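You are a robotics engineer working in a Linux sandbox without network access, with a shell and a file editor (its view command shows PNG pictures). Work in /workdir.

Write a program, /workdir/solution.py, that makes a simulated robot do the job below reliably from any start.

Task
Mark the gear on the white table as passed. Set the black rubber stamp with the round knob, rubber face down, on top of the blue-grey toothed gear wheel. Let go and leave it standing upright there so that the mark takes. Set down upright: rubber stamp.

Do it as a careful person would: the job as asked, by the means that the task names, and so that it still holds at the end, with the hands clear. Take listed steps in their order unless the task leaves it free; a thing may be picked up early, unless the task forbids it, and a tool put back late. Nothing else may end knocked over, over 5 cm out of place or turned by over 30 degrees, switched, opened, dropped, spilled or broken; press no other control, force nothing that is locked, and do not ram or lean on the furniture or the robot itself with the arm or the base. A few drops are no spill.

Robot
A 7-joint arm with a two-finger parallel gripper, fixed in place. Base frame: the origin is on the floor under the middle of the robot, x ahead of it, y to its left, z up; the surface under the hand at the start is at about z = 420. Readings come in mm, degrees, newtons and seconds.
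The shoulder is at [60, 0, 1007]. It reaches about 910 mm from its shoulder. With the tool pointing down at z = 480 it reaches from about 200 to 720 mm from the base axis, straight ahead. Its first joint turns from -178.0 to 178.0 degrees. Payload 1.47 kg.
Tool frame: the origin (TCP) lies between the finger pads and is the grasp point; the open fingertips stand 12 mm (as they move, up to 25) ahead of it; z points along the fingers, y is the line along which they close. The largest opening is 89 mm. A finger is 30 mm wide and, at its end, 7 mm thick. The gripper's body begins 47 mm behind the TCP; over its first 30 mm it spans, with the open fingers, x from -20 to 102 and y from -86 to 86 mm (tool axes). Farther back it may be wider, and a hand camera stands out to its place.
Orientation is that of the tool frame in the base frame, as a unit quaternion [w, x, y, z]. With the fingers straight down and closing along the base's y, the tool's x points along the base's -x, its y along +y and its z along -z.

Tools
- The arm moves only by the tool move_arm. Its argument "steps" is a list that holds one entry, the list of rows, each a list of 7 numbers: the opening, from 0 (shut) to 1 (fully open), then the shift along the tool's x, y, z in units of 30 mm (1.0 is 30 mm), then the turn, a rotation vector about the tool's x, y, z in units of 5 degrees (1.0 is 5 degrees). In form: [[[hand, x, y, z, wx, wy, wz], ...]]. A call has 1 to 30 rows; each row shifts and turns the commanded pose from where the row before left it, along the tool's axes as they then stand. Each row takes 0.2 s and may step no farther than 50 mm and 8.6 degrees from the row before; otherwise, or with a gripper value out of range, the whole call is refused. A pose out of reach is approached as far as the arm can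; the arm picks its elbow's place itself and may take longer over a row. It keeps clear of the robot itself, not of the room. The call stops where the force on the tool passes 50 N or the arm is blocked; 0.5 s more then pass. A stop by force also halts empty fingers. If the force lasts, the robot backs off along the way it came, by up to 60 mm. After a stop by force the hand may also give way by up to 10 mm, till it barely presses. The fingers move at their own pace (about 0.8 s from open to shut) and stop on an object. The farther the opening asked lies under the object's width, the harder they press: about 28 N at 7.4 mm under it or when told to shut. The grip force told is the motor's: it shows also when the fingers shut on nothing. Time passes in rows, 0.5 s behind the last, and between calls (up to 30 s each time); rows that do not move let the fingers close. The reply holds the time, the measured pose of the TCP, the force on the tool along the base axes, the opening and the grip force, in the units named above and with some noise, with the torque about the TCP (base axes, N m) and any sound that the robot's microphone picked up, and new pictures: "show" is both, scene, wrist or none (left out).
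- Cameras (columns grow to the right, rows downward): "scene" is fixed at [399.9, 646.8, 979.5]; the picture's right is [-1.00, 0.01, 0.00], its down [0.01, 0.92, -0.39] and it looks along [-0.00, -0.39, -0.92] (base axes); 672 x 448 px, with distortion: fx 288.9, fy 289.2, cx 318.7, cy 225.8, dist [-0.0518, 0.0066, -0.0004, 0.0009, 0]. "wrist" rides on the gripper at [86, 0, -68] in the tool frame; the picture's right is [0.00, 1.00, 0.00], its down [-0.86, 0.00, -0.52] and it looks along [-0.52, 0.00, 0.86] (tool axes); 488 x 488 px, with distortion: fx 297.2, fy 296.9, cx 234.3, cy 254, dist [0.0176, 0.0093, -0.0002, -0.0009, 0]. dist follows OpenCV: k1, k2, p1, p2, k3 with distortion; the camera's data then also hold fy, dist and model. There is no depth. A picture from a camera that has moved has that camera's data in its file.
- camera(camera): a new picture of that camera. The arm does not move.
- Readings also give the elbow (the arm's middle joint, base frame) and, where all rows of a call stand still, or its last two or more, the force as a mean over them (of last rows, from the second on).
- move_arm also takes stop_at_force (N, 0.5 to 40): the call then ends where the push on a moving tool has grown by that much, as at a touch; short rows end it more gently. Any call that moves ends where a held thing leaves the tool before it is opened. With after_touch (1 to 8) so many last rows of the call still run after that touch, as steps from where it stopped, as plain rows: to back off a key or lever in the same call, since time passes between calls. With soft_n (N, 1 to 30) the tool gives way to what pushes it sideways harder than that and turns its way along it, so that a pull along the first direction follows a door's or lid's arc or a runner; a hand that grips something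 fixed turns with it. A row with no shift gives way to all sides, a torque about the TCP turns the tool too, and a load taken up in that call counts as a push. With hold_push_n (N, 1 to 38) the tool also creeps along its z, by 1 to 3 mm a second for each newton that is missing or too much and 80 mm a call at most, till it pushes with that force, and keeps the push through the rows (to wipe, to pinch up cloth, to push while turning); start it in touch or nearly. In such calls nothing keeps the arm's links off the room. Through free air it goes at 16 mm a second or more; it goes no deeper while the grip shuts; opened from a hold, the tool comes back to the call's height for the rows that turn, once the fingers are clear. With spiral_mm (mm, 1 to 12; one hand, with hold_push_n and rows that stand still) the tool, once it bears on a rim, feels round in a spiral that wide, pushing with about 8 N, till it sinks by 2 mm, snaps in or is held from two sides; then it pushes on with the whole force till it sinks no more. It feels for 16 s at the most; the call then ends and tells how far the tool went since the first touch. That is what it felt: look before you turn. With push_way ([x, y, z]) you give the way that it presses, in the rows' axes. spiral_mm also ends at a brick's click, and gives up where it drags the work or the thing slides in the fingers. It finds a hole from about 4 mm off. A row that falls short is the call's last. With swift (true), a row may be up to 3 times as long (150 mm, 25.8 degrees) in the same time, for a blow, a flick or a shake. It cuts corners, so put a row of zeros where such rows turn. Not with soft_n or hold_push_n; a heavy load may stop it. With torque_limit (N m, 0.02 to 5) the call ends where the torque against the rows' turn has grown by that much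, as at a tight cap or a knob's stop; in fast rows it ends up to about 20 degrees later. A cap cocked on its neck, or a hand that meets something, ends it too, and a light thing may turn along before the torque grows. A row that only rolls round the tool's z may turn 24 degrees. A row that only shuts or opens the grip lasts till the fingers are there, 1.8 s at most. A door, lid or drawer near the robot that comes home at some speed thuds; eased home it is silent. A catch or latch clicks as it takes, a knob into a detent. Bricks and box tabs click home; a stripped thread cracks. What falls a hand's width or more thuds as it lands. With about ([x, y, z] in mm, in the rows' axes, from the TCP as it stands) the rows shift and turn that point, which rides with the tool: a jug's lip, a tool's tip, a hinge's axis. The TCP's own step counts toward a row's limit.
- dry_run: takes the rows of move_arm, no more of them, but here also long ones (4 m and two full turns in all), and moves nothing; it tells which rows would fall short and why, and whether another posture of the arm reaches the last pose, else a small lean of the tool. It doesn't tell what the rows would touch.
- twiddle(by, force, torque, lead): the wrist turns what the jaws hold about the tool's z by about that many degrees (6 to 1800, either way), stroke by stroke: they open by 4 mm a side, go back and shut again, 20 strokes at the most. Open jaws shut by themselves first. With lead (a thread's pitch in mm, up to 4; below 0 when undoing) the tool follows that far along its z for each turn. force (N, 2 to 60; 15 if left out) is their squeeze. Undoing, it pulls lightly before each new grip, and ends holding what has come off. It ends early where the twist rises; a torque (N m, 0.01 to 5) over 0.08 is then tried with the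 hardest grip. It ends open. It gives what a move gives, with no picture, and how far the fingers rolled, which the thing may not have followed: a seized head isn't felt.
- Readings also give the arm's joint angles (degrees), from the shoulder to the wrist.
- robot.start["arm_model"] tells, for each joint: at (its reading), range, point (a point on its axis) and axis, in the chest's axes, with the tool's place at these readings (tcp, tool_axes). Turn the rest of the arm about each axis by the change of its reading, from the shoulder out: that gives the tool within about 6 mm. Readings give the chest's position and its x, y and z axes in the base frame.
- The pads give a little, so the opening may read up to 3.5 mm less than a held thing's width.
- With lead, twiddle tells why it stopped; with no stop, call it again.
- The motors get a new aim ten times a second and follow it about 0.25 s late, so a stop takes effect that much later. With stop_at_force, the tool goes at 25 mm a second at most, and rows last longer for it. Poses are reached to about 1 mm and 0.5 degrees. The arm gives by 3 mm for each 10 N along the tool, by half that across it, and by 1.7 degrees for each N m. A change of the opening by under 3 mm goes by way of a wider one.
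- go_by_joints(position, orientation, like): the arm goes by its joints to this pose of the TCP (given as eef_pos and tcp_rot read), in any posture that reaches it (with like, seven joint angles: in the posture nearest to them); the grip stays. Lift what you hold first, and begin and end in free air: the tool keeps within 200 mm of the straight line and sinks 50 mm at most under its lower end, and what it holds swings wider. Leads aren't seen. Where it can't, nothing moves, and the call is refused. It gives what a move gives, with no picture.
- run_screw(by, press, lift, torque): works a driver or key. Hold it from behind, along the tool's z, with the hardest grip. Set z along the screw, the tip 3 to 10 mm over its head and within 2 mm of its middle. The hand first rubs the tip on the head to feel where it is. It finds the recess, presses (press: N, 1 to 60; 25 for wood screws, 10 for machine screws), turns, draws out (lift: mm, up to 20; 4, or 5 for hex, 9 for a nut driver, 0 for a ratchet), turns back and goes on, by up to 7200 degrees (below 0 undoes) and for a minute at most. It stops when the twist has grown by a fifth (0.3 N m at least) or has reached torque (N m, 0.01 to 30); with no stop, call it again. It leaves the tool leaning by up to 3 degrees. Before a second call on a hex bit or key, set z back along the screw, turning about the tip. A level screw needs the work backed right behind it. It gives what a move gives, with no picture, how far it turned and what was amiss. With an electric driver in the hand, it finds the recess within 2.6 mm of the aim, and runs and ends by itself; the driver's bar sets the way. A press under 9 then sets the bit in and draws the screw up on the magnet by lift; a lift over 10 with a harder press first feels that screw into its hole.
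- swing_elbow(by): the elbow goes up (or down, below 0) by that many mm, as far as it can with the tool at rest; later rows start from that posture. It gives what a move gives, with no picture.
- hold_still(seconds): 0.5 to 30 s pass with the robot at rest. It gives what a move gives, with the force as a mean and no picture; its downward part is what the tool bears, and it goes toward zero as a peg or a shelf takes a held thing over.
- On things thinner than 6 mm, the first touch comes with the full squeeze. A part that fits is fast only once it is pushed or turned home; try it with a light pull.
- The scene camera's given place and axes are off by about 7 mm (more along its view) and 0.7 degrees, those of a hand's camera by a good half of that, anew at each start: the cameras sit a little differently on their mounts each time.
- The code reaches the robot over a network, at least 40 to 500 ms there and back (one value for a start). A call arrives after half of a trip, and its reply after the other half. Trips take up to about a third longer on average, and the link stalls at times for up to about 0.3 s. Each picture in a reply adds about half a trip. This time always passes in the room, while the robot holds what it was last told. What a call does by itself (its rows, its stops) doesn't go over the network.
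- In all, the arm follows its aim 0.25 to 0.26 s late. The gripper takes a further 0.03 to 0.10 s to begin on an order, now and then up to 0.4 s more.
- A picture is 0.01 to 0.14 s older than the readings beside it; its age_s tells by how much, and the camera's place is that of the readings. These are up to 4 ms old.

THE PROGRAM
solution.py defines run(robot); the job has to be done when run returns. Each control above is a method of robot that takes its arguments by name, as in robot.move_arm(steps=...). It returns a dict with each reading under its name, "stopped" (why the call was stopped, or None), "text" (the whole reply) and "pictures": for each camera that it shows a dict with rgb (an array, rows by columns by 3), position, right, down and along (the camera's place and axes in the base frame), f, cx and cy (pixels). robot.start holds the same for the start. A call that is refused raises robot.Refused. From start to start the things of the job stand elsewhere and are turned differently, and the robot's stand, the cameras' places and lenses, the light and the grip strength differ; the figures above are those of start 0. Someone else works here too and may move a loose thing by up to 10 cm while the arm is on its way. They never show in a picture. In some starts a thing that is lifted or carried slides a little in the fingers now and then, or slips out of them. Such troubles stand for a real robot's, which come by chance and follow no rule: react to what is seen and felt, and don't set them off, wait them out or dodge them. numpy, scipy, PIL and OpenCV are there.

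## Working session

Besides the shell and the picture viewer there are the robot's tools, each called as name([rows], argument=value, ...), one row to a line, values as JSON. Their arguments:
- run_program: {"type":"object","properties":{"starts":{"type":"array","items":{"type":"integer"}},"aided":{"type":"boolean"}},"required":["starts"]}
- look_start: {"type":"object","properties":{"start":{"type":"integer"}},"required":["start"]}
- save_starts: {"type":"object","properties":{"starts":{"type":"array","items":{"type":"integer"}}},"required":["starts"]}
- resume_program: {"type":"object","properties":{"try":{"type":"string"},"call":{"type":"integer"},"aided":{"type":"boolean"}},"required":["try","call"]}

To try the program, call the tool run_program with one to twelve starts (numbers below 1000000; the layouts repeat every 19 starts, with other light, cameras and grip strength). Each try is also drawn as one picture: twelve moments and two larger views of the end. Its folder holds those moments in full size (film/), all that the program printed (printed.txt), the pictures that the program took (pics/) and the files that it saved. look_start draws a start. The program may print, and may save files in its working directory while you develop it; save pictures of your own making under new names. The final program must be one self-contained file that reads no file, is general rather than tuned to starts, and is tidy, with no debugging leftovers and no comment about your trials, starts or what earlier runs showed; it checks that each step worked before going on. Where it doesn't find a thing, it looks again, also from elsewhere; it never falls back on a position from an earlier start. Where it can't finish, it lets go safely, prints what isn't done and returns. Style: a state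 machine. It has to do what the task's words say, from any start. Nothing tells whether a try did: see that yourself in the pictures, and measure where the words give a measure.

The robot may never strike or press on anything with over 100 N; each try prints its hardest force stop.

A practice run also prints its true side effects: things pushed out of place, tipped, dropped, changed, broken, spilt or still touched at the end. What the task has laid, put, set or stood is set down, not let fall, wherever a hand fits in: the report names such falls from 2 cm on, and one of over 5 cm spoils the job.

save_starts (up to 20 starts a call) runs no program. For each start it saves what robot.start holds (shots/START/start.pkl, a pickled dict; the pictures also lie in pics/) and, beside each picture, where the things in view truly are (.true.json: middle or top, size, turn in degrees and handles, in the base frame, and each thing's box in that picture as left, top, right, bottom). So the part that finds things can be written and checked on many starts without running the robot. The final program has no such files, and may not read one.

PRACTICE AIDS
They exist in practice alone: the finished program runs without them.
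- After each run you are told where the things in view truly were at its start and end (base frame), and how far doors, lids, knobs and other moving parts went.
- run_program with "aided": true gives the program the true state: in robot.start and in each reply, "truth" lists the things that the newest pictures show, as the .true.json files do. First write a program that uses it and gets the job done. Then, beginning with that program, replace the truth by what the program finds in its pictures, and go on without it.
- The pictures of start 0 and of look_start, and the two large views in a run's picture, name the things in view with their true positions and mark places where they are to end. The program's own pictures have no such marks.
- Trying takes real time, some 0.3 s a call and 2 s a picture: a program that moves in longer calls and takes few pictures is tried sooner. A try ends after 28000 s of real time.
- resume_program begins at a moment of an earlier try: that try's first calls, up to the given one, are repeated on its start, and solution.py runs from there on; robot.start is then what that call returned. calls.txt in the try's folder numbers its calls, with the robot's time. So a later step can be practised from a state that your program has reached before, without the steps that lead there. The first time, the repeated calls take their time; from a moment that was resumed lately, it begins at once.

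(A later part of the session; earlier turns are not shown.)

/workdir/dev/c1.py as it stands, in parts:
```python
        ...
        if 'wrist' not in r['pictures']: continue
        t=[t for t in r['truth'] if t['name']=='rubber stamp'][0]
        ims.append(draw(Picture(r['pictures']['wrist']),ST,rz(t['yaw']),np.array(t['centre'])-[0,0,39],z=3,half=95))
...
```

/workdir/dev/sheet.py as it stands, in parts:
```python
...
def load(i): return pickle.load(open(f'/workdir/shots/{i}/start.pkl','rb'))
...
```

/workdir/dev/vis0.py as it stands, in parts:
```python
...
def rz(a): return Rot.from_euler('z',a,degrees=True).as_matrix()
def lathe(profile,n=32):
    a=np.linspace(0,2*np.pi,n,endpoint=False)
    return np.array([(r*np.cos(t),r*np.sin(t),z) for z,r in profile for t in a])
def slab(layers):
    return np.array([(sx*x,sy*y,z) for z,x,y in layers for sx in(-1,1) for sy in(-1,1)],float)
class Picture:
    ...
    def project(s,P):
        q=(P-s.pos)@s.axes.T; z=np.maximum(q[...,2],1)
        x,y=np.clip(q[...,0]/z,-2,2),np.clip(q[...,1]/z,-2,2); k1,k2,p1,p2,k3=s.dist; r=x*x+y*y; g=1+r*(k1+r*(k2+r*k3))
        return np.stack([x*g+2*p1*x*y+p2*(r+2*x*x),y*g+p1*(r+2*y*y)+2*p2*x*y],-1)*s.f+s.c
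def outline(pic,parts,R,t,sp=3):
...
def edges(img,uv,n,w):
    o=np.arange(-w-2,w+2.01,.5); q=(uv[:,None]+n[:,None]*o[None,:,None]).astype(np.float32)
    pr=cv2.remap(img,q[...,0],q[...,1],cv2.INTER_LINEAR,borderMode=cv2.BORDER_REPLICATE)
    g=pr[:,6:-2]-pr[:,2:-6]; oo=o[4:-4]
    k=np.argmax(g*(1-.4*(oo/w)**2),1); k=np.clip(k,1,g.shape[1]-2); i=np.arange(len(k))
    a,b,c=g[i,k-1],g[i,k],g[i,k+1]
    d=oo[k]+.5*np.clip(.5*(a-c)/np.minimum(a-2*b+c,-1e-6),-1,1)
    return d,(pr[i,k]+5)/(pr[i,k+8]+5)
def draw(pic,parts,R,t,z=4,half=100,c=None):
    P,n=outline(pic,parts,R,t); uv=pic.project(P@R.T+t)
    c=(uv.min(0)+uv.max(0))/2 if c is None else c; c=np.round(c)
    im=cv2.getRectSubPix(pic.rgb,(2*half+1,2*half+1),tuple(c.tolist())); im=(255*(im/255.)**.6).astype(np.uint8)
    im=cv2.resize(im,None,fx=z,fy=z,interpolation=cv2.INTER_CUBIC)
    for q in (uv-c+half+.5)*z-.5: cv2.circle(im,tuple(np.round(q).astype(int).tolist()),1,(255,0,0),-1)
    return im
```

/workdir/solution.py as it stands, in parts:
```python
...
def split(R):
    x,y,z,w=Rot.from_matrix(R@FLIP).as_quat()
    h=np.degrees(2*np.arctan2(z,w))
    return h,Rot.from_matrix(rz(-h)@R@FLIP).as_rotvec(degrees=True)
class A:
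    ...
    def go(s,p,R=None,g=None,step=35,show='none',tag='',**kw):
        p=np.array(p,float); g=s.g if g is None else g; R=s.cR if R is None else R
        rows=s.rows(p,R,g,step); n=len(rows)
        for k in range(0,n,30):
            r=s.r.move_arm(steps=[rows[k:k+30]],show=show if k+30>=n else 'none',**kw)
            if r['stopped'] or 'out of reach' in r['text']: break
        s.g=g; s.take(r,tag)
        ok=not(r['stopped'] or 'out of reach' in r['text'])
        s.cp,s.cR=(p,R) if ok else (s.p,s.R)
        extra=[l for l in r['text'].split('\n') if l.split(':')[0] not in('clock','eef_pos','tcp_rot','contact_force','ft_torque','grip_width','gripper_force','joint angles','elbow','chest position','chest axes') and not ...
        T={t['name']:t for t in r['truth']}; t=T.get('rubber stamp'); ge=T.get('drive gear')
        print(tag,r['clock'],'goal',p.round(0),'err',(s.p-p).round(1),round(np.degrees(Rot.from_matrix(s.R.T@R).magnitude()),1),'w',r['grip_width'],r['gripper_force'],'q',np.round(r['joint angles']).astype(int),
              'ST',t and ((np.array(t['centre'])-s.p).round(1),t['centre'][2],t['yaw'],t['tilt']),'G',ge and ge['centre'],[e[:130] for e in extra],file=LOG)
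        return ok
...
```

View /workdir/dev/m.png

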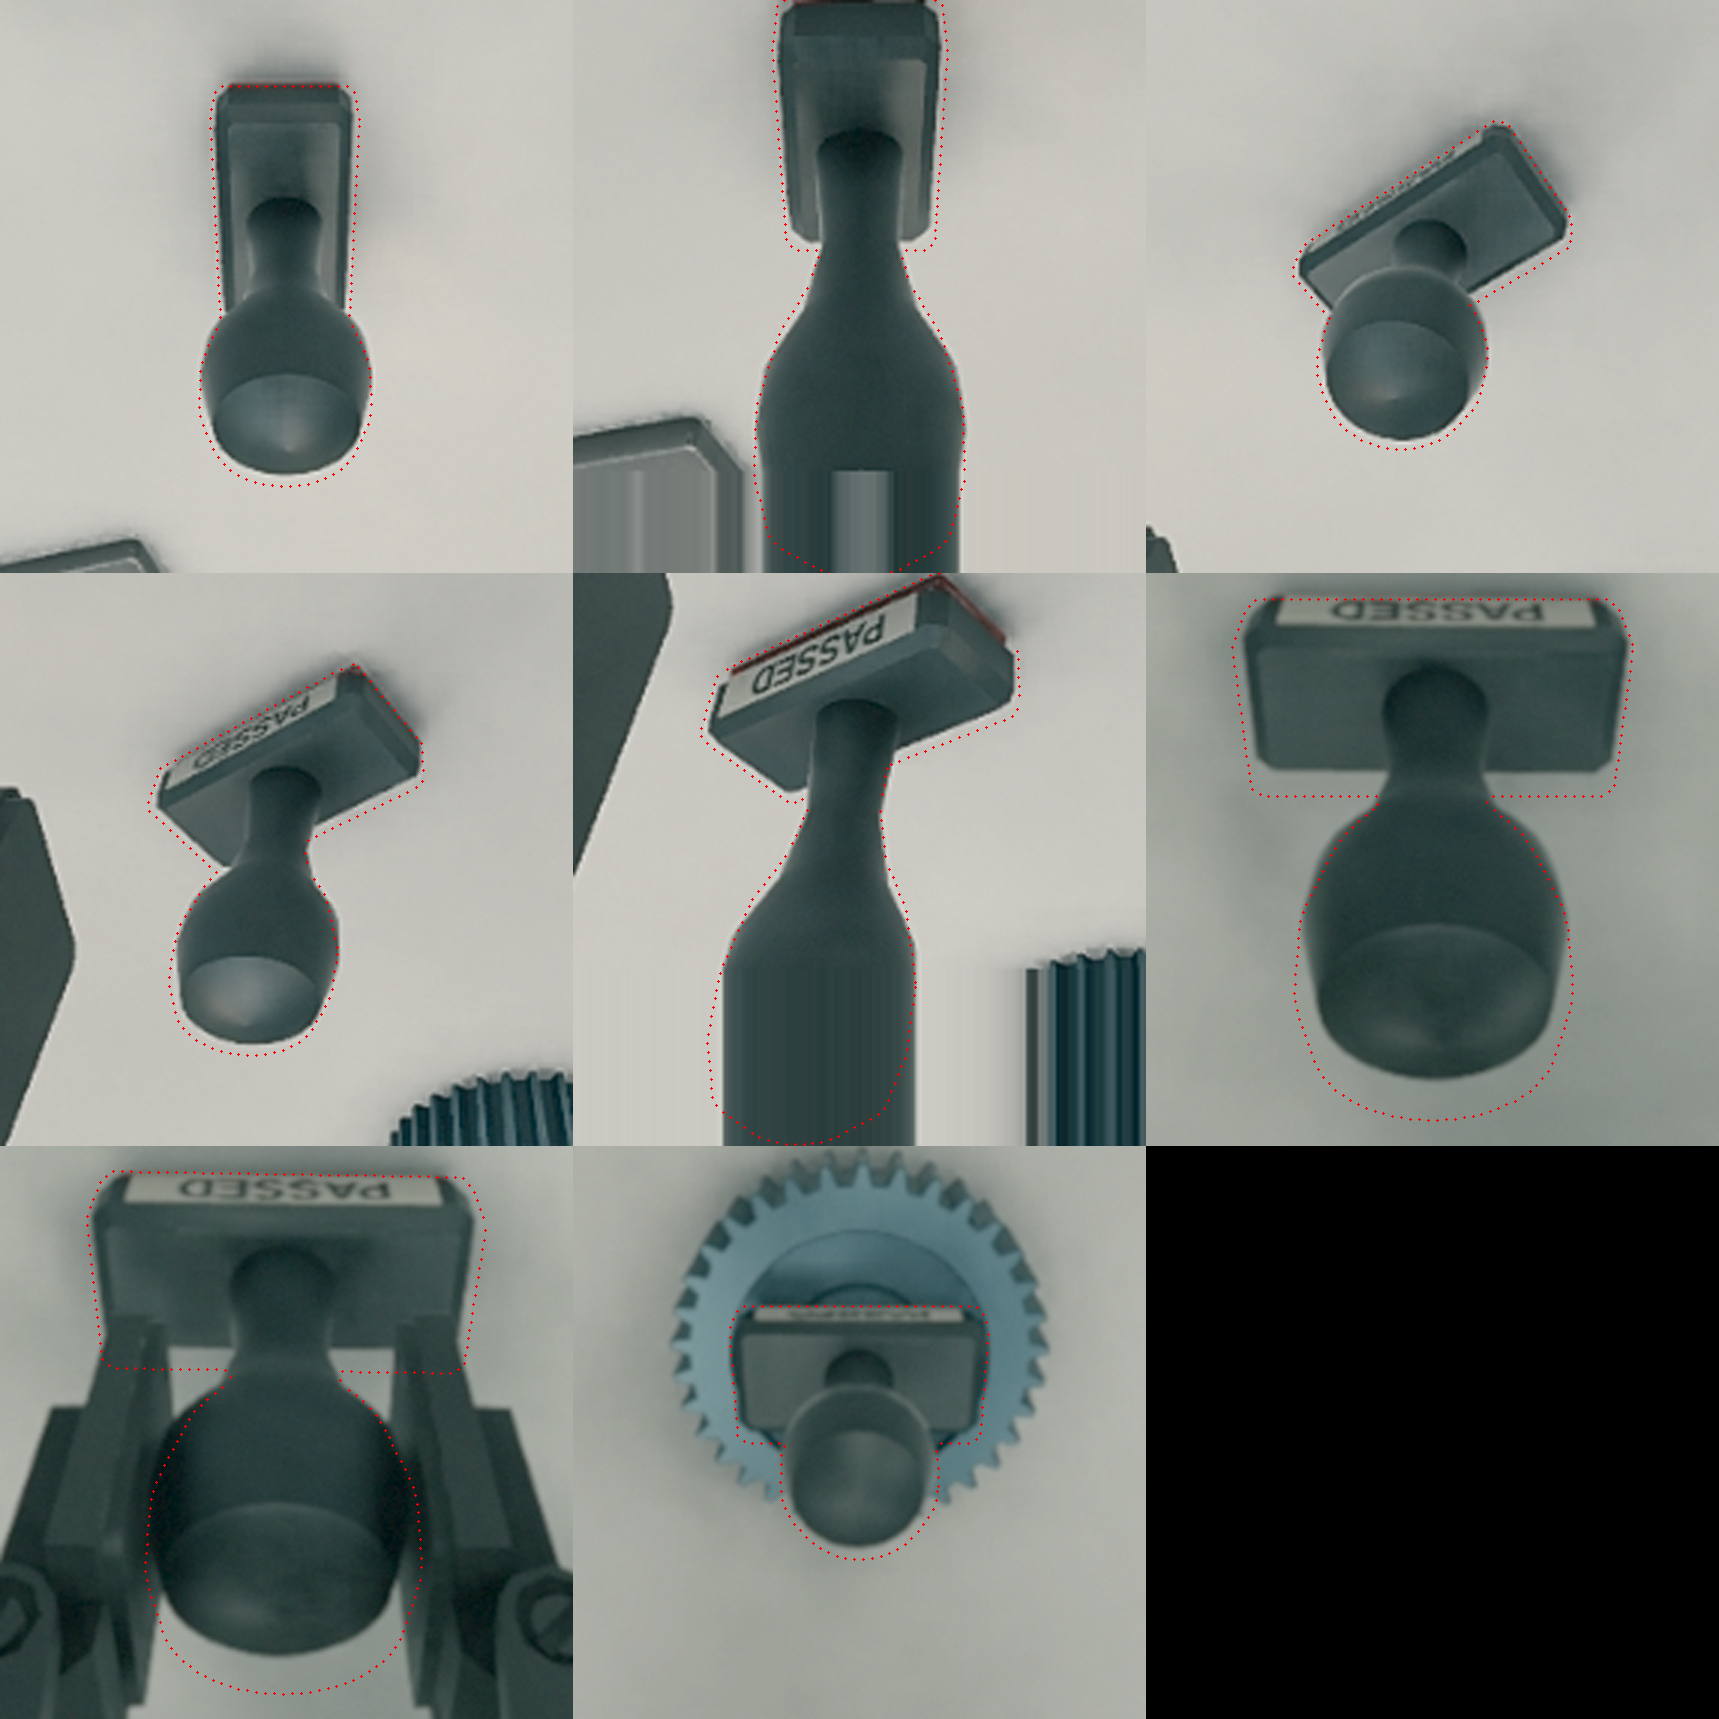

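```bash
cd /workdir; cat > dev/c2.py <<'E'
import sys; sys.path.insert(0,'dev')
from vis0 import *
import pickle
L=pickle.load(open(f'runs/002_start4/log.pkl','rb'))
r=L[2]; q=r['tcp_rot']; R=Rot.from_quat([*q[1:],q[0]]).as_matrix()
F=[np.array([(x,s*y,z) for x in(-15,15) for y in(44.5,51.5) for z in(12,-30)]) for s in(-1,1)]
pic=Picture(r['pictures']['wrist'])
a=draw(pic,F,R,np.array(r['eef_pos']),z=4,half=100,c=(95,388)); b=draw(pic,F,R,np.array(r['eef_pos']),z=4,half=100,c=(392,388))
L=pickle.load(open(f'runs/003_start1/log.pkl','rb'))
ims=[]
for i in(4,5):
    r=L[i]; t=[t for t in r['truth'] if t['name']=='drive gear'][0]
    ims.append(draw(Picture(r['pictures']['wrist']),[lathe([(0,50),(22,50)],64)],np.eye(3),np.array(t['centre'])-[0,0,13],z=4,half=100))
cv2.imwrite('dev/m.png',np.vstack([np.hstack([a,b]),np.hstack(ims)])[:,:,::-1])
E
python3 dev/c2.py
```

```text
(no output)
```

View /workdir/dev/m.png

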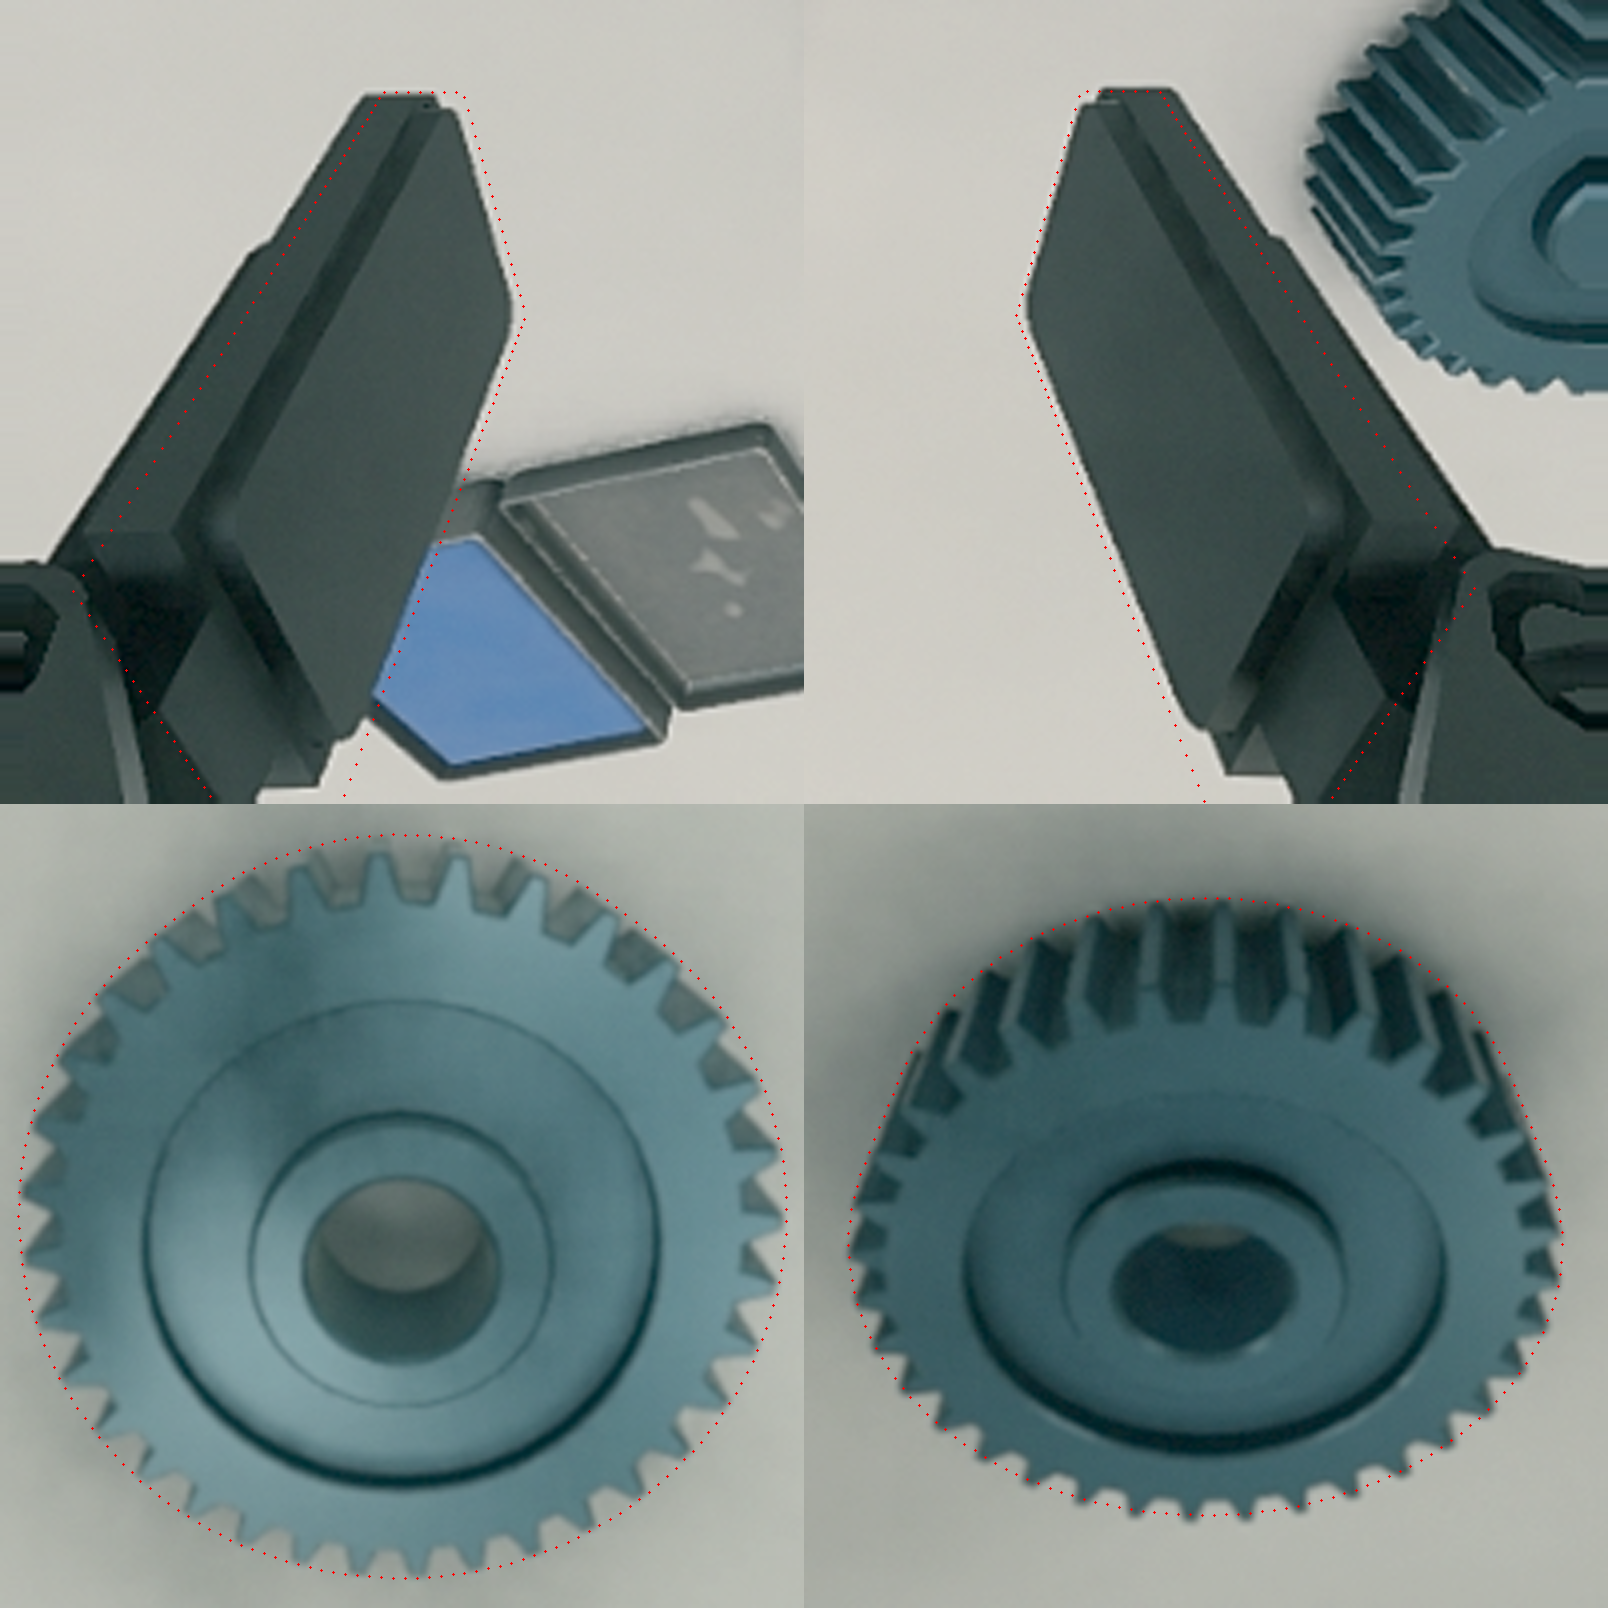

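```bash
cd /workdir; cat > dev/calib.py <<'E'
import sys; sys.path.insert(0,'dev')
from vis0 import *
import pickle,glob
from scipy.optimize import least_squares
from scipy.sparse import lil_matrix
names=dict(rx=29,ry=14,bx=30.5,by=15,bz0=3,bz1=12,tz=14.5,ch=2,tin=2,n0=8,n1=6.5,n2=8.5,k0=13.5,k1=16,k2=14.5,k3=12,k3z=73,top=78,gr=49,gh=22,fx=15,fy=45,fo=53,ft=12,px=15,pt=10,pz=-22)
K=list(names); s0=np.array([names[k] for k in K],float)
def shapes(s):
    d=type('d',(),dict(zip(K,s)))
    ST=[slab([(0,d.rx,d.ry),(d.bz0,d.bx,d.by-d.ch),(d.bz0,d.bx-d.ch,d.by),(d.bz1,d.bx,d.by-d.ch),(d.bz1,d.bx-d.ch,d.by),(d.tz,d.bx-d.tin,d.by-d.tin)]),lathe([(13,d.n0),(30,d.n1)]),lathe([(30,d.n1),(41,d.n2)]),lathe([(41,d.n2),(50,d.k0),(58,d.k1),(67,d.k2),(d.k3z,d.k3),(d.top,0)])]
    G=[lathe([(0,d.gr),(d.gh,d.gr)],48)]
    F=[np.array([(x,sg*y,z) for x in(-d.px,d.px) for y in(d.fy,) for z in(d.pt,d.pz)]+[(x,sg*y,z) for x in(d.fx,) for y in(d.fy+2,d.fo) for z in(d.ft,d.pz)]) for sg in(-1,1)]
    return dict(s=ST,g=G,f=F)
obs=[]; runs=sorted(glob.glob('runs/00[234]_*/log.pkl'))
for ri,f in enumerate(runs):
    nf=0
    for r in pickle.load(open(f,'rb')):
        if 'wrist' not in r['pictures'] or r['grip_width']<85: continue
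        q=r['tcp_rot']; Rt=Rot.from_quat([*q[1:],q[0]]).as_matrix(); pic=Picture(r['pictures']['wrist']); pic.Rt=Rt; pic.a0=pic.axes; pic.p0=pic.pos
        T={t['name']:t for t in r['truth']}; st=T.get('rubber stamp'); ge=T.get('drive gear')
        im=pic.rgb.astype(np.float32); tb=np.percentile(im.reshape(-1,3),70,0); im=im/tb
        pic.warm=cv2.GaussianBlur(2*im[...,0]-im[...,2],(0,0),.7)*150+50
        def vis(c): 
            uv=pic.project(np.array(c)); return 100<uv[0]<380 and 60<uv[1]<330 and np.linalg.norm(c-pic.pos)<330
        if st and st['centre'][2]==459 and st['tilt']==0 and vis(st['centre']): obs.append([ri,pic,'s',rz(st['yaw']),np.array(st['centre'])-[0,0,39],pic.red])
        if ge and vis(ge['centre']) and (not st or st['centre'][2]==459):
            k=int(7*297/np.linalg.norm(ge['centre']-pic.pos))|1
            obs.append([ri,pic,'g',np.eye(3),np.array(ge['centre'])-[0,0,13],cv2.morphologyEx(pic.warm,cv2.MORPH_OPEN,cv2.getStructuringElement(2,(k,k)))])
        if nf<2 and r.get('tag')!='start': obs.append([ri,pic,'f',Rt,np.array(r['eef_pos']),pic.red]); nf+=1
print(len(obs),[sum(o[2]==k for o in obs) for k in 'sgf'])
def setcam(pic,c):
    pic.pos=pic.p0+pic.Rt@c[:3]; pic.axes=pic.a0@Rot.from_rotvec(pic.Rt@c[3:],degrees=True).as_matrix().T
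def sd(pic,parts,R,t,pts):
    out=[]
    for P in parts:
        uv=pic.project(P@R.T+t); a=uv[cv2.convexHull(uv.astype(np.float32),returnPoints=False)[:,0]]; e=np.roll(a,-1,0)-a
        n=np.c_[e[:,1],-e[:,0]]/(np.hypot(*e.T)[:,None]+1e-9); out.append((pts@n.T-(a*n).sum(1)).max(1))
    return np.min(out,0)
ns=len(K); x=np.r_[s0,np.zeros(6*len(runs))]
for it,w in enumerate((12,6,3,2.5)):
    S=shapes(x[:ns]); E=[]
    for ri,pic,k,R,t,img in obs:
        setcam(pic,x[ns+6*ri:ns+6*ri+6]); P,n=outline(pic,S[k],R,t,5); uv=pic.project(P@R.T+t); d,c=edges(img,uv,n,w)
        ok=(c<.7)&(uv>5).all(1)&(uv<470).all(1)
        if k=='s': ok&=~((abs(P[:,0])<26)&(P[:,2]<11))
        if k=='f': ok&=(P[:,2]>-18)&((P[:,2]>2)|(P[:,0]<-14))
        E.append((uv+n*d[:,None])[ok])
    def one(o,e,S,c):
        ri,pic,k,R,t,img=o; setcam(pic,c); return sd(pic,S[k],R,t,e)
    for gn in range(3):
        H=np.diag(np.r_[np.full(ns,1/2.**2),np.tile([1/2.5**2]*3+[1/.3**2]*3,len(runs))]); H[K.index('top'),K.index('top')]=100; b=-H@(x-np.r_[s0,np.zeros(6*len(runs))])
        S=shapes(x[:ns]); SS=[shapes(x[:ns]+.02*np.eye(ns)[j]) for j in range(ns)]; rs={k:[] for k in 'sgf'}
        for o,e in zip(obs,E):
            if not len(e): continue
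            i0=ns+6*o[0]; c=x[i0:i0+6]; r=one(o,e,S,c); rs[o[2]].append(r)
            js={'s':range(18),'g':range(18,20),'f':range(20,ns)}[o[2]]
            J=np.array([(one(o,e,SS[j],c)-r)/.02 for j in js]+[(one(o,e,S,c+.01*np.eye(6)[j])-r)/.01 for j in range(6)]).T
            idx=list(js)+list(range(i0,i0+6)); W=.1/(1+(r/(w/3))**2)
            H[np.ix_(idx,idx)]+=J.T@(J*W[:,None]); b[idx]-=J.T@(W*r)
        x=x+np.linalg.solve(H,b)
    print(w,{k:np.percentile(abs(np.concatenate(v)),[50,90]).round(2) for k,v in rs.items()})
print(dict(zip(K,x[:ns].round(1).tolist())))
for f,c in zip(runs,x[ns:].reshape(-1,6)): print(f,c.round(2))
pickle.dump(dict(zip(runs,x[ns:].reshape(-1,6))),open('dev/cams.pkl','wb'))
E
time python3 dev/calib.py
```

```text
114 [66, 14, 34]
12 {'s': array([0.6 , 1.74]), 'g': array([1.37, 2.85]), 'f': array([0.46, 1.91])}
6 {'s': array([0.51, 1.38]), 'g': array([1.31, 2.79]), 'f': array([0.43, 1.5 ])}
3 {'s': array([0.49, 1.42]), 'g': array([1.17, 2.52]), 'f': array([0.41, 1.42])}
2.5 {'s': array([0.49, 1.45]), 'g': array([1.12, 2.44]), 'f': array([0.42, 1.43])}
{'rx': 28.5, 'ry': 12.5, 'bx': 30.7, 'by': 15.0, 'bz0': 4.7, 'bz1': 13.7, 'tz': 14.3, 'ch': 3.2, 'tin': 1.9, 'n0': 8.1, 'n1': 7.0, 'n2': 7.8, 'k0': 12.4, 'k1': 15.8, 'k2': 14.6, 'k3': 12.6, 'k3z': 72.8, 'top': 78.0, 'gr': 49.5, 'gh': 22.7, 'fx': 15.3, 'fy': 44.0, 'fo': 51.8, 'ft': 10.8, 'px': 13.2, 'pt': 10.4, 'pz': -22.0}
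runs/002_start4/log.pkl [-1.3   0.48  0.54 -0.06 -0.06  0.27]
runs/003_start0/log.pkl [ 2.68  1.33 -3.07  0.06 -0.15  0.07]
runs/003_start1/log.pkl [-0.02  0.57 -2.93  0.03  0.04 -0.17]
runs/003_start16/log.pkl [-2.97 -2.48  0.68  0.07  0.12 -0.03]
runs/003_start5/log.pkl [-0.36  2.69 -2.7  -0.31 -0.09 -0.56]
runs/004_start0/log.pkl [ 3.51  0.76 -2.84 -0.26 -0.35 -0.08]
runs/004_start10/log.pkl [-0.46  0.39  3.85 -0.26  0.09  0.2 ]
runs/004_start11/log.pkl [-0.69  4.85  1.01 -0.33 -0.19 -0.05]
runs/004_start12/log.pkl [-0.09  2.85  3.32 -0.05  0.32 -0.09]
runs/004_start16/log.pkl [-2.3  -2.27  0.61  0.07  0.06 -0.04]
runs/004_start2/log.pkl [ 2.38  4.9   0.74 -0.12  0.01 -0.18]
runs/004_start3/log.pkl [ 0.54 -5.88  1.86  0.04 -0.06  0.24]
runs/004_start4/log.pkl [-0.48 -0.68  0.73 -0.23  0.06  0.04]
runs/004_start6/log.pkl [1.24 0.23 1.49 0.1  0.02 0.04]
runs/004_start7/log.pkl [ 4.17  4.54 -0.84  0.12  0.05 -0.08]
runs/004_start8/log.pkl [-2.63  2.09  6.29 -0.13 -0.08 -0.12]
runs/004_start9/log.pkl [-0.12  1.28  4.49 -0.12  0.3  -0.01]
real	0m8.521s
user	0m8.235s
sys	0m0.415s
```

```bash
cd /workdir; python3 - <<'E'
import pickle,glob,numpy as np
for f in sorted(glob.glob('runs/00[34]_*/log.pkl')):
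    L=pickle.load(open(f,'rb')); s=f[5:-8]+' '; g0=None
    for r in L:
        T={t['name']:t for t in r['truth']}; st=T.get('rubber stamp'); g=T.get('drive gear')
        if g and g0 and g['centre']!=g0: s+=f" [GEAR {r['tag']} {r['clock']} {g['centre']} hand {r['eef_pos']}]"
        if g: g0=g['centre']
        if st and r['tag'] in('close','lift','over') and r['grip_width']>20: s+=f" {r['tag']}:{np.round(np.array(st['centre'])-r['eef_pos']).astype(int).tolist()}t{st['tilt']}"
    print(s)
E
```

```text
003_start0  close:[1, 2, -24]t0 lift:[1, 1, -24]t0
003_start1  close:[1, -1, -26]t0 lift:[1, -1, -25]t0 over:[1, 0, -26]t0
003_start16  [GEAR gear 11.2 [336.0, 403.0, 433.0] hand [314.9, 360.5, 499.0]] close:[0, -1, -43]t0 lift:[-2, -1, -43]t0
003_start5  close:[0, 0, -23]t0 lift:[0, 0, -23]t0 over:[0, 0, -22]t0
004_start0  close:[0, 0, -26]t0 lift:[0, 0, -26]t0 close:[0, -1, -23]t0 lift:[-1, 0, -22]t0 over:[0, 0, -23]t1
004_start10  close:[-1, 0, -23]t0 lift:[-1, 0, -24]t0 over:[-1, 0, -24]t0
004_start11  close:[0, 0, -22]t0 lift:[1, 0, -22]t0 over:[0, 1, -21]t0
004_start12  close:[0, 0, -24]t0 lift:[1, 0, -24]t0 over:[1, 0, -24]t0
004_start16  close:[-1, 0, -24]t0 lift:[-1, 0, -24]t0 over:[-1, 0, -24]t1
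004_start2  close:[-2, -1, -23]t0 lift:[-2, -1, -23]t0 over:[-1, -3, -23]t0
004_start3  close:[-1, -1, -24]t0 lift:[-1, -2, -24]t0 over:[-1, -2, -24]t0
004_start4  close:[0, 1, -22]t1 lift:[0, 1, -23]t2 over:[-1, 0, -23]t2
004_start6  close:[0, 0, -24]t0 lift:[1, 0, -24]t0 over:[0, 0, -24]t0
004_start7  close:[0, 0, -23]t0 lift:[0, 0, -24]t1 over:[0, 1, -24]t1
004_start8  close:[-1, 0, -22]t0 lift:[4, 1, -63]t6 close:[0, 0, -23]t0 lift:[0, 0, -23]t0 over:[-1, 0, -24]t1
004_start9  close:[1, 0, -23]t0 lift:[1, 1, -23]t0 over:[0, 1, -23]t0
```

```bash
cd /workdir; mkdir -p src; cat > src/a_geometry.py <<'E'
"""Stand the rubber stamp upright on the hub of the gear wheel.

The stamp and the gear are found by fitting their outlines to camera pictures.
A state machine looks, grips, carries, sets down and checks each step.
Lengths are in mm, angles in degrees, forces in N, places in the base frame.
"""
from dataclasses import dataclass
from typing import Callable

import cv2
import numpy as np
from scipy.spatial.transform import Rotation

TABLE_Z = 420.0                       # rough table height; close views measure it
HUB_HEIGHT = 26.0                     # top of the gear's hub over the table
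KNOB = np.array([0.0, 0.0, 60.0])     # middle of the knob, from the middle of the rubber face
BLOCK = np.array([0.0, 0.0, 8.0])     # middle of the block that bears the rubber
KNOB_WIDTH = 31.0
UP = np.array([0.0, 0.0, 1.0])


# ---------------------------------------------------------------- geometry

def turn(vector):
    """Rotation matrix of a rotation vector."""
    return Rotation.from_rotvec(vector, degrees=True).as_matrix()


def turn_vector(matrix):
    return Rotation.from_matrix(matrix).as_rotvec(degrees=True)


def wrap(angle):
    return (angle + 180.0) % 360.0 - 180.0


def azimuth(point):
    return float(np.degrees(np.arctan2(point[1], point[0])))


def radius(point):
    return float(np.hypot(point[0], point[1]))


def polar(angle, distance, height=0.0):
    return turn(angle * UP) @ [distance, 0.0, height]


def at_height(point, height):
    return np.array([point[0], point[1], height])


@dataclass(frozen=True)
class Pose:
    axes: np.ndarray
    origin: np.ndarray

    def place(self, points):
        return points @ self.axes.T + self.origin

    def __matmul__(self, other):
        return Pose(self.axes @ other.axes, self.place(other.origin))

    def inverse(self):
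        return Pose(self.axes.T, -self.axes.T @ self.origin)

    def shifted(self, shift):
        return Pose(self.axes, self.origin + shift)

    def turned(self, vector, pivot):
        rotation = turn(vector)
        return Pose(rotation @ self.axes, rotation @ (self.origin - pivot) + pivot)

    @property
    def tilt(self):
        """Angle between the pose's z and the vertical."""
        return float(np.degrees(np.arccos(np.clip(self.axes[2, 2], -1.0, 1.0))))


E
cat > src/b_vision.py <<'E'
# ---------------------------------------------------------------- shapes

@dataclass(frozen=True)
class Shape:
    """A union of convex parts that shows dark against the table in one channel of a picture."""
    parts: list
    channel: str
    pivot: np.ndarray
    trusted: Callable = lambda points: np.ones(len(points), bool)
    notch: float = 0.0                # notches up to this width are bridged in the outline


def lathe(*rings, sides=24):
    angles = np.linspace(0.0, 2 * np.pi, sides, endpoint=False)
    return np.array([(r * np.cos(a), r * np.sin(a), z) for z, r in rings for a in angles])


def slab(*layers):
    return np.array([(i * x, j * y, z) for z, x, y in layers for i in (-1, 1) for j in (-1, 1)])


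def off_label(points):
    """The white label on the block's long side leaves no dark outline."""
    return (np.abs(points[:, 0]) > 26) | (points[:, 2] > 11)


STAMP = Shape(
    parts=[slab((0, 28.5, 12.5), (4.7, 30.7, 11.8), (4.7, 27.5, 15), (13.7, 30.7, 11.8),
                (13.7, 27.5, 15), (14.3, 28.8, 13.1)),
           lathe((13, 7.5), (41, 7.5)),
           lathe((41, 7.8), (50, 12.4), (58, 15.8), (67, 14.6), (72.8, 12.6), (78, 0))],
    channel="light", pivot=KNOB, trusted=off_label)

GEAR = Shape(parts=[lathe((0, 49.7), (22.5, 49.7), sides=48)],
             channel="warm", pivot=np.zeros(3), notch=9.0)


def open_fingers(opening):
    """The ends of both open fingers, in the tool frame."""
    pad = [(x, -0.4, z) for x in (-13.2, 13.2) for z in (10.4, -22)]
    back = [(15.3, y, z) for y in (1.6, 7.4) for z in (10.8, -22)]
    finger = np.array(pad + back) + [0, opening / 2, 0]
    return Shape(parts=[finger, finger * [1, -1, 1]], channel="light", pivot=np.zeros(3),
                 trusted=lambda p: (p[:, 2] > 2) | ((p[:, 2] > -18) & (p[:, 0] < -13)))


# ---------------------------------------------------------------- pictures

class Picture:
    """A camera's picture, scaled so that the white table is about 1 in each channel."""

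    def __init__(self, shot, shift=0.0):
        self.position = np.asarray(shot["position"], float) + shift
        self.axes = np.array([shot["right"], shot["down"], shot["along"]], float)
        self.focal = np.array([shot["f"], shot.get("fy", shot["f"])])
        self.centre = np.array([shot["cx"], shot["cy"]])
        self.distortion = shot.get("dist", np.zeros(5))
        rgb = cv2.GaussianBlur(np.asarray(shot["rgb"], np.float32), (0, 0), 0.7)
        low, high = np.percentile(rgb[..., 0], [85, 98])
        white = np.median(rgb[(rgb[..., 0] >= low) & (rgb[..., 0] <= high)], axis=0)
        red, green, blue = cv2.split(rgb / np.maximum(white, 1))
        self.channels = {"light": np.maximum(np.maximum(red, green), blue),
                         "warm": np.maximum(2 * red - blue, 0),
                         "blue": (blue + 0.03) / (red + 0.03)}

    def project(self, points):
        local = (points - self.position) @ self.axes.T
        depth = np.maximum(local[..., 2], 1e-3)
        x, y = np.clip(local[..., 0] / depth, -2, 2), np.clip(local[..., 1] / depth, -2, 2)
        k1, k2, p1, p2, k3 = self.distortion
        r2 = x * x + y * y
        gain = 1 + r2 * (k1 + r2 * (k2 + r2 * k3))
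        bent = np.stack([x * gain + 2 * p1 * x * y + p2 * (r2 + 2 * x * x),
                         y * gain + p1 * (r2 + 2 * y * y) + 2 * p2 * x * y], axis=-1)
        return bent * self.focal + self.centre

    def scale(self, point):
        """Pixels per mm at a point."""
        return self.focal[0] / max((point - self.position) @ self.axes[2], 50.0)

    def sample(self, channel, pixels):
        """Values at a 2-D array of pixels; NaN outside the picture."""
        return cv2.remap(self.channels[channel], pixels.astype(np.float32), None, cv2.INTER_LINEAR,
                         borderMode=cv2.BORDER_CONSTANT, borderValue=np.nan)

    def along_ray(self, point, height):
        """The point at that height on the line of sight through a point."""
        ray = point - self.position
        return self.position + ray * (height - self.position[2]) / ray[2]


# ---------------------------------------------------------------- outline fitting

@dataclass(frozen=True)
class Fit:
    pose: Pose
    hits: float                       # share of the outline that lies on an edge
    misses: float                     # share that the picture contradicts
    blueness: float                   # blue over red just inside the outline

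    @property
    def score(self):
        return self.hits - self.misses


def outline(picture, shape, pose):
    """Points of the shape that lie on its outline, with their pixels and outward normals."""
    spacing = max(2.0 * picture.scale(pose.origin), 1.5)
    hulls = []
    for part in shape.parts:
        pixels = picture.project(pose.place(part))
        order = cv2.convexHull(pixels.astype(np.float32), returnPoints=False)[:, 0]
        sides = np.roll(pixels[order], -1, axis=0) - pixels[order]
        lengths = np.hypot(*sides.T) + 1e-9
        hulls.append((part[order], pixels[order], sides[:, ::-1] * [1, -1] / lengths[:, None], lengths))
    found = []
    for index, (corners, pixels, normals, lengths) in enumerate(hulls):
        ends = np.cumsum(lengths)
        marks = np.arange(spacing / 2, ends[-1], spacing)
        side = np.searchsorted(ends, marks)
        share = ((ends[side] - marks) / lengths[side])[:, None]
        after = (side + 1) % len(lengths)
        points = corners[side] * share + corners[after] * (1 - share)
        spots = pixels[side] * share + pixels[after] * (1 - share)
        keep = shape.trusted(points)
        for _, other_pixels, other_normals, _ in hulls[:index] + hulls[index + 1:]:
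            keep &= (spots @ other_normals.T - (other_pixels * other_normals).sum(1)).max(1) > 0.3
        found.append((points[keep], spots[keep], normals[side][keep]))
    return [np.vstack(column) for column in zip(*found)]


def profiles(picture, shape, pose, pixels, normals, offsets):
    """The shape's channel across the outline, at the given offsets in pixels."""
    across = pixels[:, None] + normals[:, None] * offsets[:, None]
    tangents = normals[:, None, ::-1] * [1, -1] * shape.notch * picture.scale(pose.origin)
    shares = np.linspace(-0.5, 0.5, 7) if shape.notch else [0.0]
    return np.min([picture.sample(shape.channel, across + s * tangents) for s in shares], axis=0)


def find_edges(picture, shape, pose, pixels, normals, reach):
    """Offset of the best dark-to-light edge on each normal, and whether it is a clear one."""
    offsets = np.arange(-reach - 2.5, reach + 2.75, 0.5)
    values = profiles(picture, shape, pose, pixels, normals, offsets)
    slope = np.nan_to_num(values[:, 6:-2] - values[:, 2:-6])
    offsets = offsets[4:-4]
    best = 1 + np.argmax((slope * (1 - 0.4 * (offsets / reach) ** 2))[:, 1:-1], axis=1)
    rows = np.arange(len(best))
    before, peak, after = (slope[rows, best + k] for k in (-1, 0, 1))
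    vertex = 0.5 * (before - after) / np.minimum(before - 2 * peak + after, -1e-6)
    inside, outside = values[rows, best], values[rows, best + 8]
    clear = (outside - inside > 0.08) & (inside < 0.78 * outside)
    return offsets[best] + 0.5 * np.clip(vertex, -1, 1), clear


def judge(picture, shape, pose):
    """How well the picture bears out the shape at this pose."""
    points, pixels, normals = outline(picture, shape, pose)
    if len(points) < 12:
        return Fit(pose, 0.0, 1.0, 0.0)
    scale = picture.scale(pose.place(shape.pivot))
    tolerance = max(1.1 * scale, 1.0)
    offsets, clear = find_edges(picture, shape, pose, pixels, normals, 2.5 * tolerance)
    hit = clear & (np.abs(offsets) < tolerance)
    inside, outside = profiles(picture, shape, pose, pixels, normals, np.array([-1.0, 2.0]) * tolerance).T
    miss = ~hit & ((inside > 0.6) | (outside > 0.75))
    tint = picture.sample("blue", (pixels - normals * 8 * scale)[:, None])[hit, 0]
    tint = tint[np.isfinite(tint)]
    return Fit(pose, hit.mean(), miss.mean(), float(np.median(tint)) if len(tint) else 0.0)


def refine(picture, shape, guess, play, reaches=(9, 6, 4, 3, 2, 2)):
    """Pull a guessed pose onto the picture's edges.

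    play is how far the guess may be off: the shift along and the turn about the base's x, y, z.
    reaches is how far edges are sought in each round, in mm.
    """
    pivot = guess.place(shape.pivot)
    change, pose = np.zeros(6), guess
    stiffness = 1 / np.maximum(play, 1e-3) ** 2
    for reach in reaches:
        points, pixels, normals = outline(picture, shape, pose)
        if len(points) < 12:
            break
        reach = max(reach * picture.scale(pivot), 2.0)
        offsets, clear = find_edges(picture, shape, pose, pixels, normals, reach)
        places = pose.place(points)
        arms = np.radians(places - pose.place(shape.pivot))
        motions = [*np.eye(3), *(np.cross(axis, arms) for axis in np.eye(3))]
        level = picture.project(places)
        jacobian = np.stack([((picture.project(places + 0.1 * motion) - level) * normals).sum(1) / 0.1
                             for motion in motions], axis=1)
        step = np.zeros(6)
        for _ in range(3):
            weights = 0.25 * clear / (1 + ((offsets - jacobian @ step) / (0.4 * reach)) ** 2) ** 2
            weighted = jacobian.T * weights
            step = np.linalg.solve(weighted @ jacobian + np.diag(stiffness),
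                                   weighted @ offsets - stiffness * change)
        change += step
        pose = guess.turned(change[3:], pivot).shifted(change[:3])
    return judge(picture, shape, pose)


def rough_match(picture, shape, pose):
    """The contrast across a guessed outline after the best small shift, and the shifted pose."""
    points, pixels, normals = outline(picture, shape, pose)
    if len(points) < 12:
        return -1.0, pose
    pivot = pose.place(shape.pivot)
    shifts = np.array([(x, y, 0.0) for x in range(-10, 11, 5) for y in range(-10, 11, 5)])
    moved = pixels[:, None] + picture.project(pivot + shifts) - picture.project(pivot)
    margin = normals[:, None] * max(3.5 * picture.scale(pivot), 1.5)
    contrast = picture.sample(shape.channel, moved + margin) - picture.sample(shape.channel, moved - margin)
    contrast = np.nan_to_num(contrast).mean(axis=0)
    return contrast.max(), pose.shifted(shifts[contrast.argmax()])


def dark_spots(picture, channel, height, size, count):
    """Places within reach, at that height, where a dark spot of that radius shows on a light ground."""
    cell = size / 4
    line = np.arange(-900, 900, cell)
    grid = np.dstack([*np.meshgrid(line, line), np.full((len(line),) * 2, height)])
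    plan = np.nan_to_num(picture.sample(channel, picture.project(grid)), nan=0.6)
    distance = np.hypot(*np.mgrid[-8:9, -8:9])
    disc, ring = distance <= 3, (distance >= 5.5) & (distance <= 8)
    middle, around = (cv2.filter2D(plan, -1, mask / mask.sum()) for mask in (disc, ring))
    contrast = around - middle
    peaks = (contrast == cv2.dilate(contrast, np.ones((5, 5)))) & (contrast > 0.12)
    peaks &= np.abs(np.hypot(grid[..., 0], grid[..., 1]) - 575) < 325
    return grid[peaks][np.argsort(-contrast[peaks])[:count]]


# ---------------------------------------------------------------- finding the things

GEAR_PLAY = np.array([40.0, 40.0, 4.0, 0.0, 0.0, 0.0])
STAMP_PLAY = np.array([40.0, 40.0, 6.0, 2.0, 2.0, 30.0])


def is_gear(fit):
    return fit.hits > 0.4 and fit.misses < 0.15 and 1.15 < fit.blueness < 3.2


def is_stamp(fit):
    return fit.hits > 0.55 and fit.misses < 0.15 and fit.blueness < 1.7


def best_of(fits, plausible):
    return max(filter(plausible, fits), key=lambda fit: fit.score, default=None)


def find_gear(picture, table, expected=None):
    """The gear's pose (origin under its middle) as a Fit, or None."""
    guesses = [Pose(np.eye(3), at_height(spot, table))
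               for spot in dark_spots(picture, GEAR.channel, table + 15, 45, 6)]
    guesses = [rough_match(picture, GEAR, guess)[1] for guess in guesses]
    guesses += [expected] if expected else []
    return best_of([refine(picture, GEAR, guess, GEAR_PLAY) for guess in guesses], is_gear)


def resting_poses(level):
    """The ways in which the stamp can rest on a flat surface: upright, on a long side, on an end."""
    corners = np.vstack(STAMP.parts)
    for lean, span in (([0, 0, 0], 180), ([89, 0, 0], 360), ([0, 107, 0], 360)):
        for heading in range(0, span, 30):
            axes = turn(heading * UP) @ turn(lean)
            yield Pose(axes, (level - (corners @ axes[2]).min()) * UP)


def find_stamp(picture, table, expected=None):
    """The stamp's pose (origin in the middle of its rubber face) as a Fit, or None."""
    fits = [refine(picture, STAMP, expected, STAMP_PLAY)] if expected else []
    if any(is_stamp(fit) and fit.score > 0.8 for fit in fits):
        return fits[0]
    matches = []
    for spot in dark_spots(picture, STAMP.channel, table + 35, 16, 8):
        for rest in resting_poses(table):
            for anchor in (rest.place(KNOB), rest.place(BLOCK)):
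                guess = rest.shifted(picture.along_ray(spot, anchor[2]) - anchor)
                matches.append(rough_match(picture, STAMP, guess))
    matches.sort(key=lambda match: -match[0])
    fits += [refine(picture, STAMP, guess, STAMP_PLAY) for _, guess in matches[:12]]
    return best_of(fits, is_stamp)


E
cat > dev/common.py <<'E'
import pickle,glob,json,time,sys
exec(open('/workdir/src/a_geometry.py').read()+open('/workdir/src/b_vision.py').read())
def toolpose(r):
    q=r['tcp_rot']; return Pose(Rotation.from_quat([*q[1:],q[0]]).as_matrix(),np.array(r['eef_pos']))
def draw(shot,pic,items,z=2,half=100,c=None,text=''):
    uvs=[outline(pic,s,p)[1] for s,p in items]
    if c is None: uv=np.vstack(uvs); c=(uv.min(0)+uv.max(0))/2
    c=np.round(np.array(c,float))
    im=cv2.getRectSubPix(shot['rgb'],(2*half+1,2*half+1),tuple(c.tolist())); im=(255*(im/255.)**.7).astype(np.uint8)
    im=cv2.resize(im,None,fx=z,fy=z,interpolation=cv2.INTER_CUBIC)
    for uv,col in zip(uvs,[(255,0,0),(255,255,0),(0,255,0)]):
        for q in (uv-c+half+.5)*z-.5: cv2.circle(im,tuple(np.round(q).astype(int).tolist()),1,col,-1)
    cv2.putText(im,text,(3,14),0,.45,(255,0,0),1)
    return im
def sheet(ims,cols=4,out='/workdir/dev/m.png'):
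    ims=[cv2.resize(i,(400,400)) for i in ims]
    while len(ims)%cols: ims.append(ims[0]*0)
    cv2.imwrite(out,np.vstack([np.hstack(ims[k:k+cols]) for k in range(0,len(ims),cols)])[:,:,::-1])
def fs(f): return 'None' if f is None else f'h{f.hits:.2f} m{f.misses:.2f} b{f.blueness:.2f}'
E
cat > dev/t_scene.py <<'E'
exec(open('/workdir/dev/common.py').read())
ims=[]; t0=time.time(); n=0; st={}
for i in sorted(int(p.split('/')[1]) for p in glob.glob('shots/*')):
    d=pickle.load(open(f'shots/{i}/start.pkl','rb'))
    T={t['name']:t for t in json.load(open(f'shots/{i}/pics/000_scene.true.json'))['things']}
    for cam in('scene','wrist'):
        pic=Picture(d['pictures'][cam]); n+=1
        for name,fn,S,dz in(('drive gear',find_gear,GEAR,13),('rubber stamp',find_stamp,STAMP,39)):
            f=fn(pic,420); c=np.array(T[name]['centre'])
            e=None if f is None else np.linalg.norm((f.pose.place(np.array([0,0,dz]))-c)[:2])
            bad=(f is None and cam=='scene') or (f is not None and (e>35 or f.pose.tilt>20))
            if f is not None and not bad: st.setdefault((cam,name),[]).append((e,f.hits,f.misses,f.blueness))
            if bad:
                tp=Pose(turn(T[name]['yaw']*UP),c-[0,0,dz]); g=refine(pic,S,rough_match(pic,S,tp)[1],STAMP_PLAY if dz==39 else GEAR_PLAY)
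                print(i,cam,name,fs(f),e and round(e),f and round(f.pose.tilt),'| true',fs(g))
                ims.append(draw(d['pictures'][cam],pic,[(S,(f or g).pose)],z=4,half=50,text=f'{i} {cam} {fs(f)}'))
print((time.time()-t0)/n)
for k,v in st.items(): print(k,len(v)); print(np.percentile(v,[0,10,50,90,100],axis=0).round(2).T)
if ims: sheet(ims[:20],5)
E
python3 dev/t_scene.py
```

```text
3 wrist rubber stamp h0.56 m0.12 b1.42 290 107 | true h0.00 m0.00 b0.00
30 scene drive gear h0.90 m0.10 b1.81 40 0 | true h1.00 m0.00 b1.80
41 scene drive gear None None None | true h0.68 m0.32 b1.65
58 scene drive gear None None None | true h0.67 m0.33 b1.82
0.43029187897504384
('scene', 'drive gear') 56
[[1.200e+00 3.840e+00 1.161e+01 2.295e+01 3.319e+01]
 [7.400e-01 9.400e-01 1.000e+00 1.000e+00 1.000e+00]
 [0.000e+00 0.000e+00 0.000e+00 2.000e-02 1.000e-01]
 [1.300e+00 1.460e+00 1.710e+00 1.950e+00 2.380e+00]]
('scene', 'rubber stamp') 59
[[ 0.86  3.65 12.2  21.04 31.06]
 [ 0.84  0.94  1.    1.    1.  ]
 [ 0.    0.    0.    0.    0.06]
 [ 1.16  1.22  1.34  1.43  1.5 ]]
('wrist', 'rubber stamp') 47
[[9.000e-01 1.360e+00 4.050e+00 8.180e+00 1.047e+01]
 [6.900e-01 8.600e-01 1.000e+00 1.000e+00 1.000e+00]
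 [0.000e+00 0.000e+00 0.000e+00 1.000e-02 5.000e-02]
 [1.200e+00 1.260e+00 1.360e+00 1.480e+00 1.590e+00]]
('wrist', 'drive gear') 31
[[2.800e-01 1.180e+00 4.710e+00 7.860e+00 1.029e+01]
 [4.000e-01 5.300e-01 1.000e+00 1.000e+00 1.000e+00]
 [0.000e+00 0.000e+00 0.000e+00 1.000e-02 2.000e-02]
 [1.470e+00 1.530e+00 1.760e+00 1.990e+00 2.180e+00]]
```

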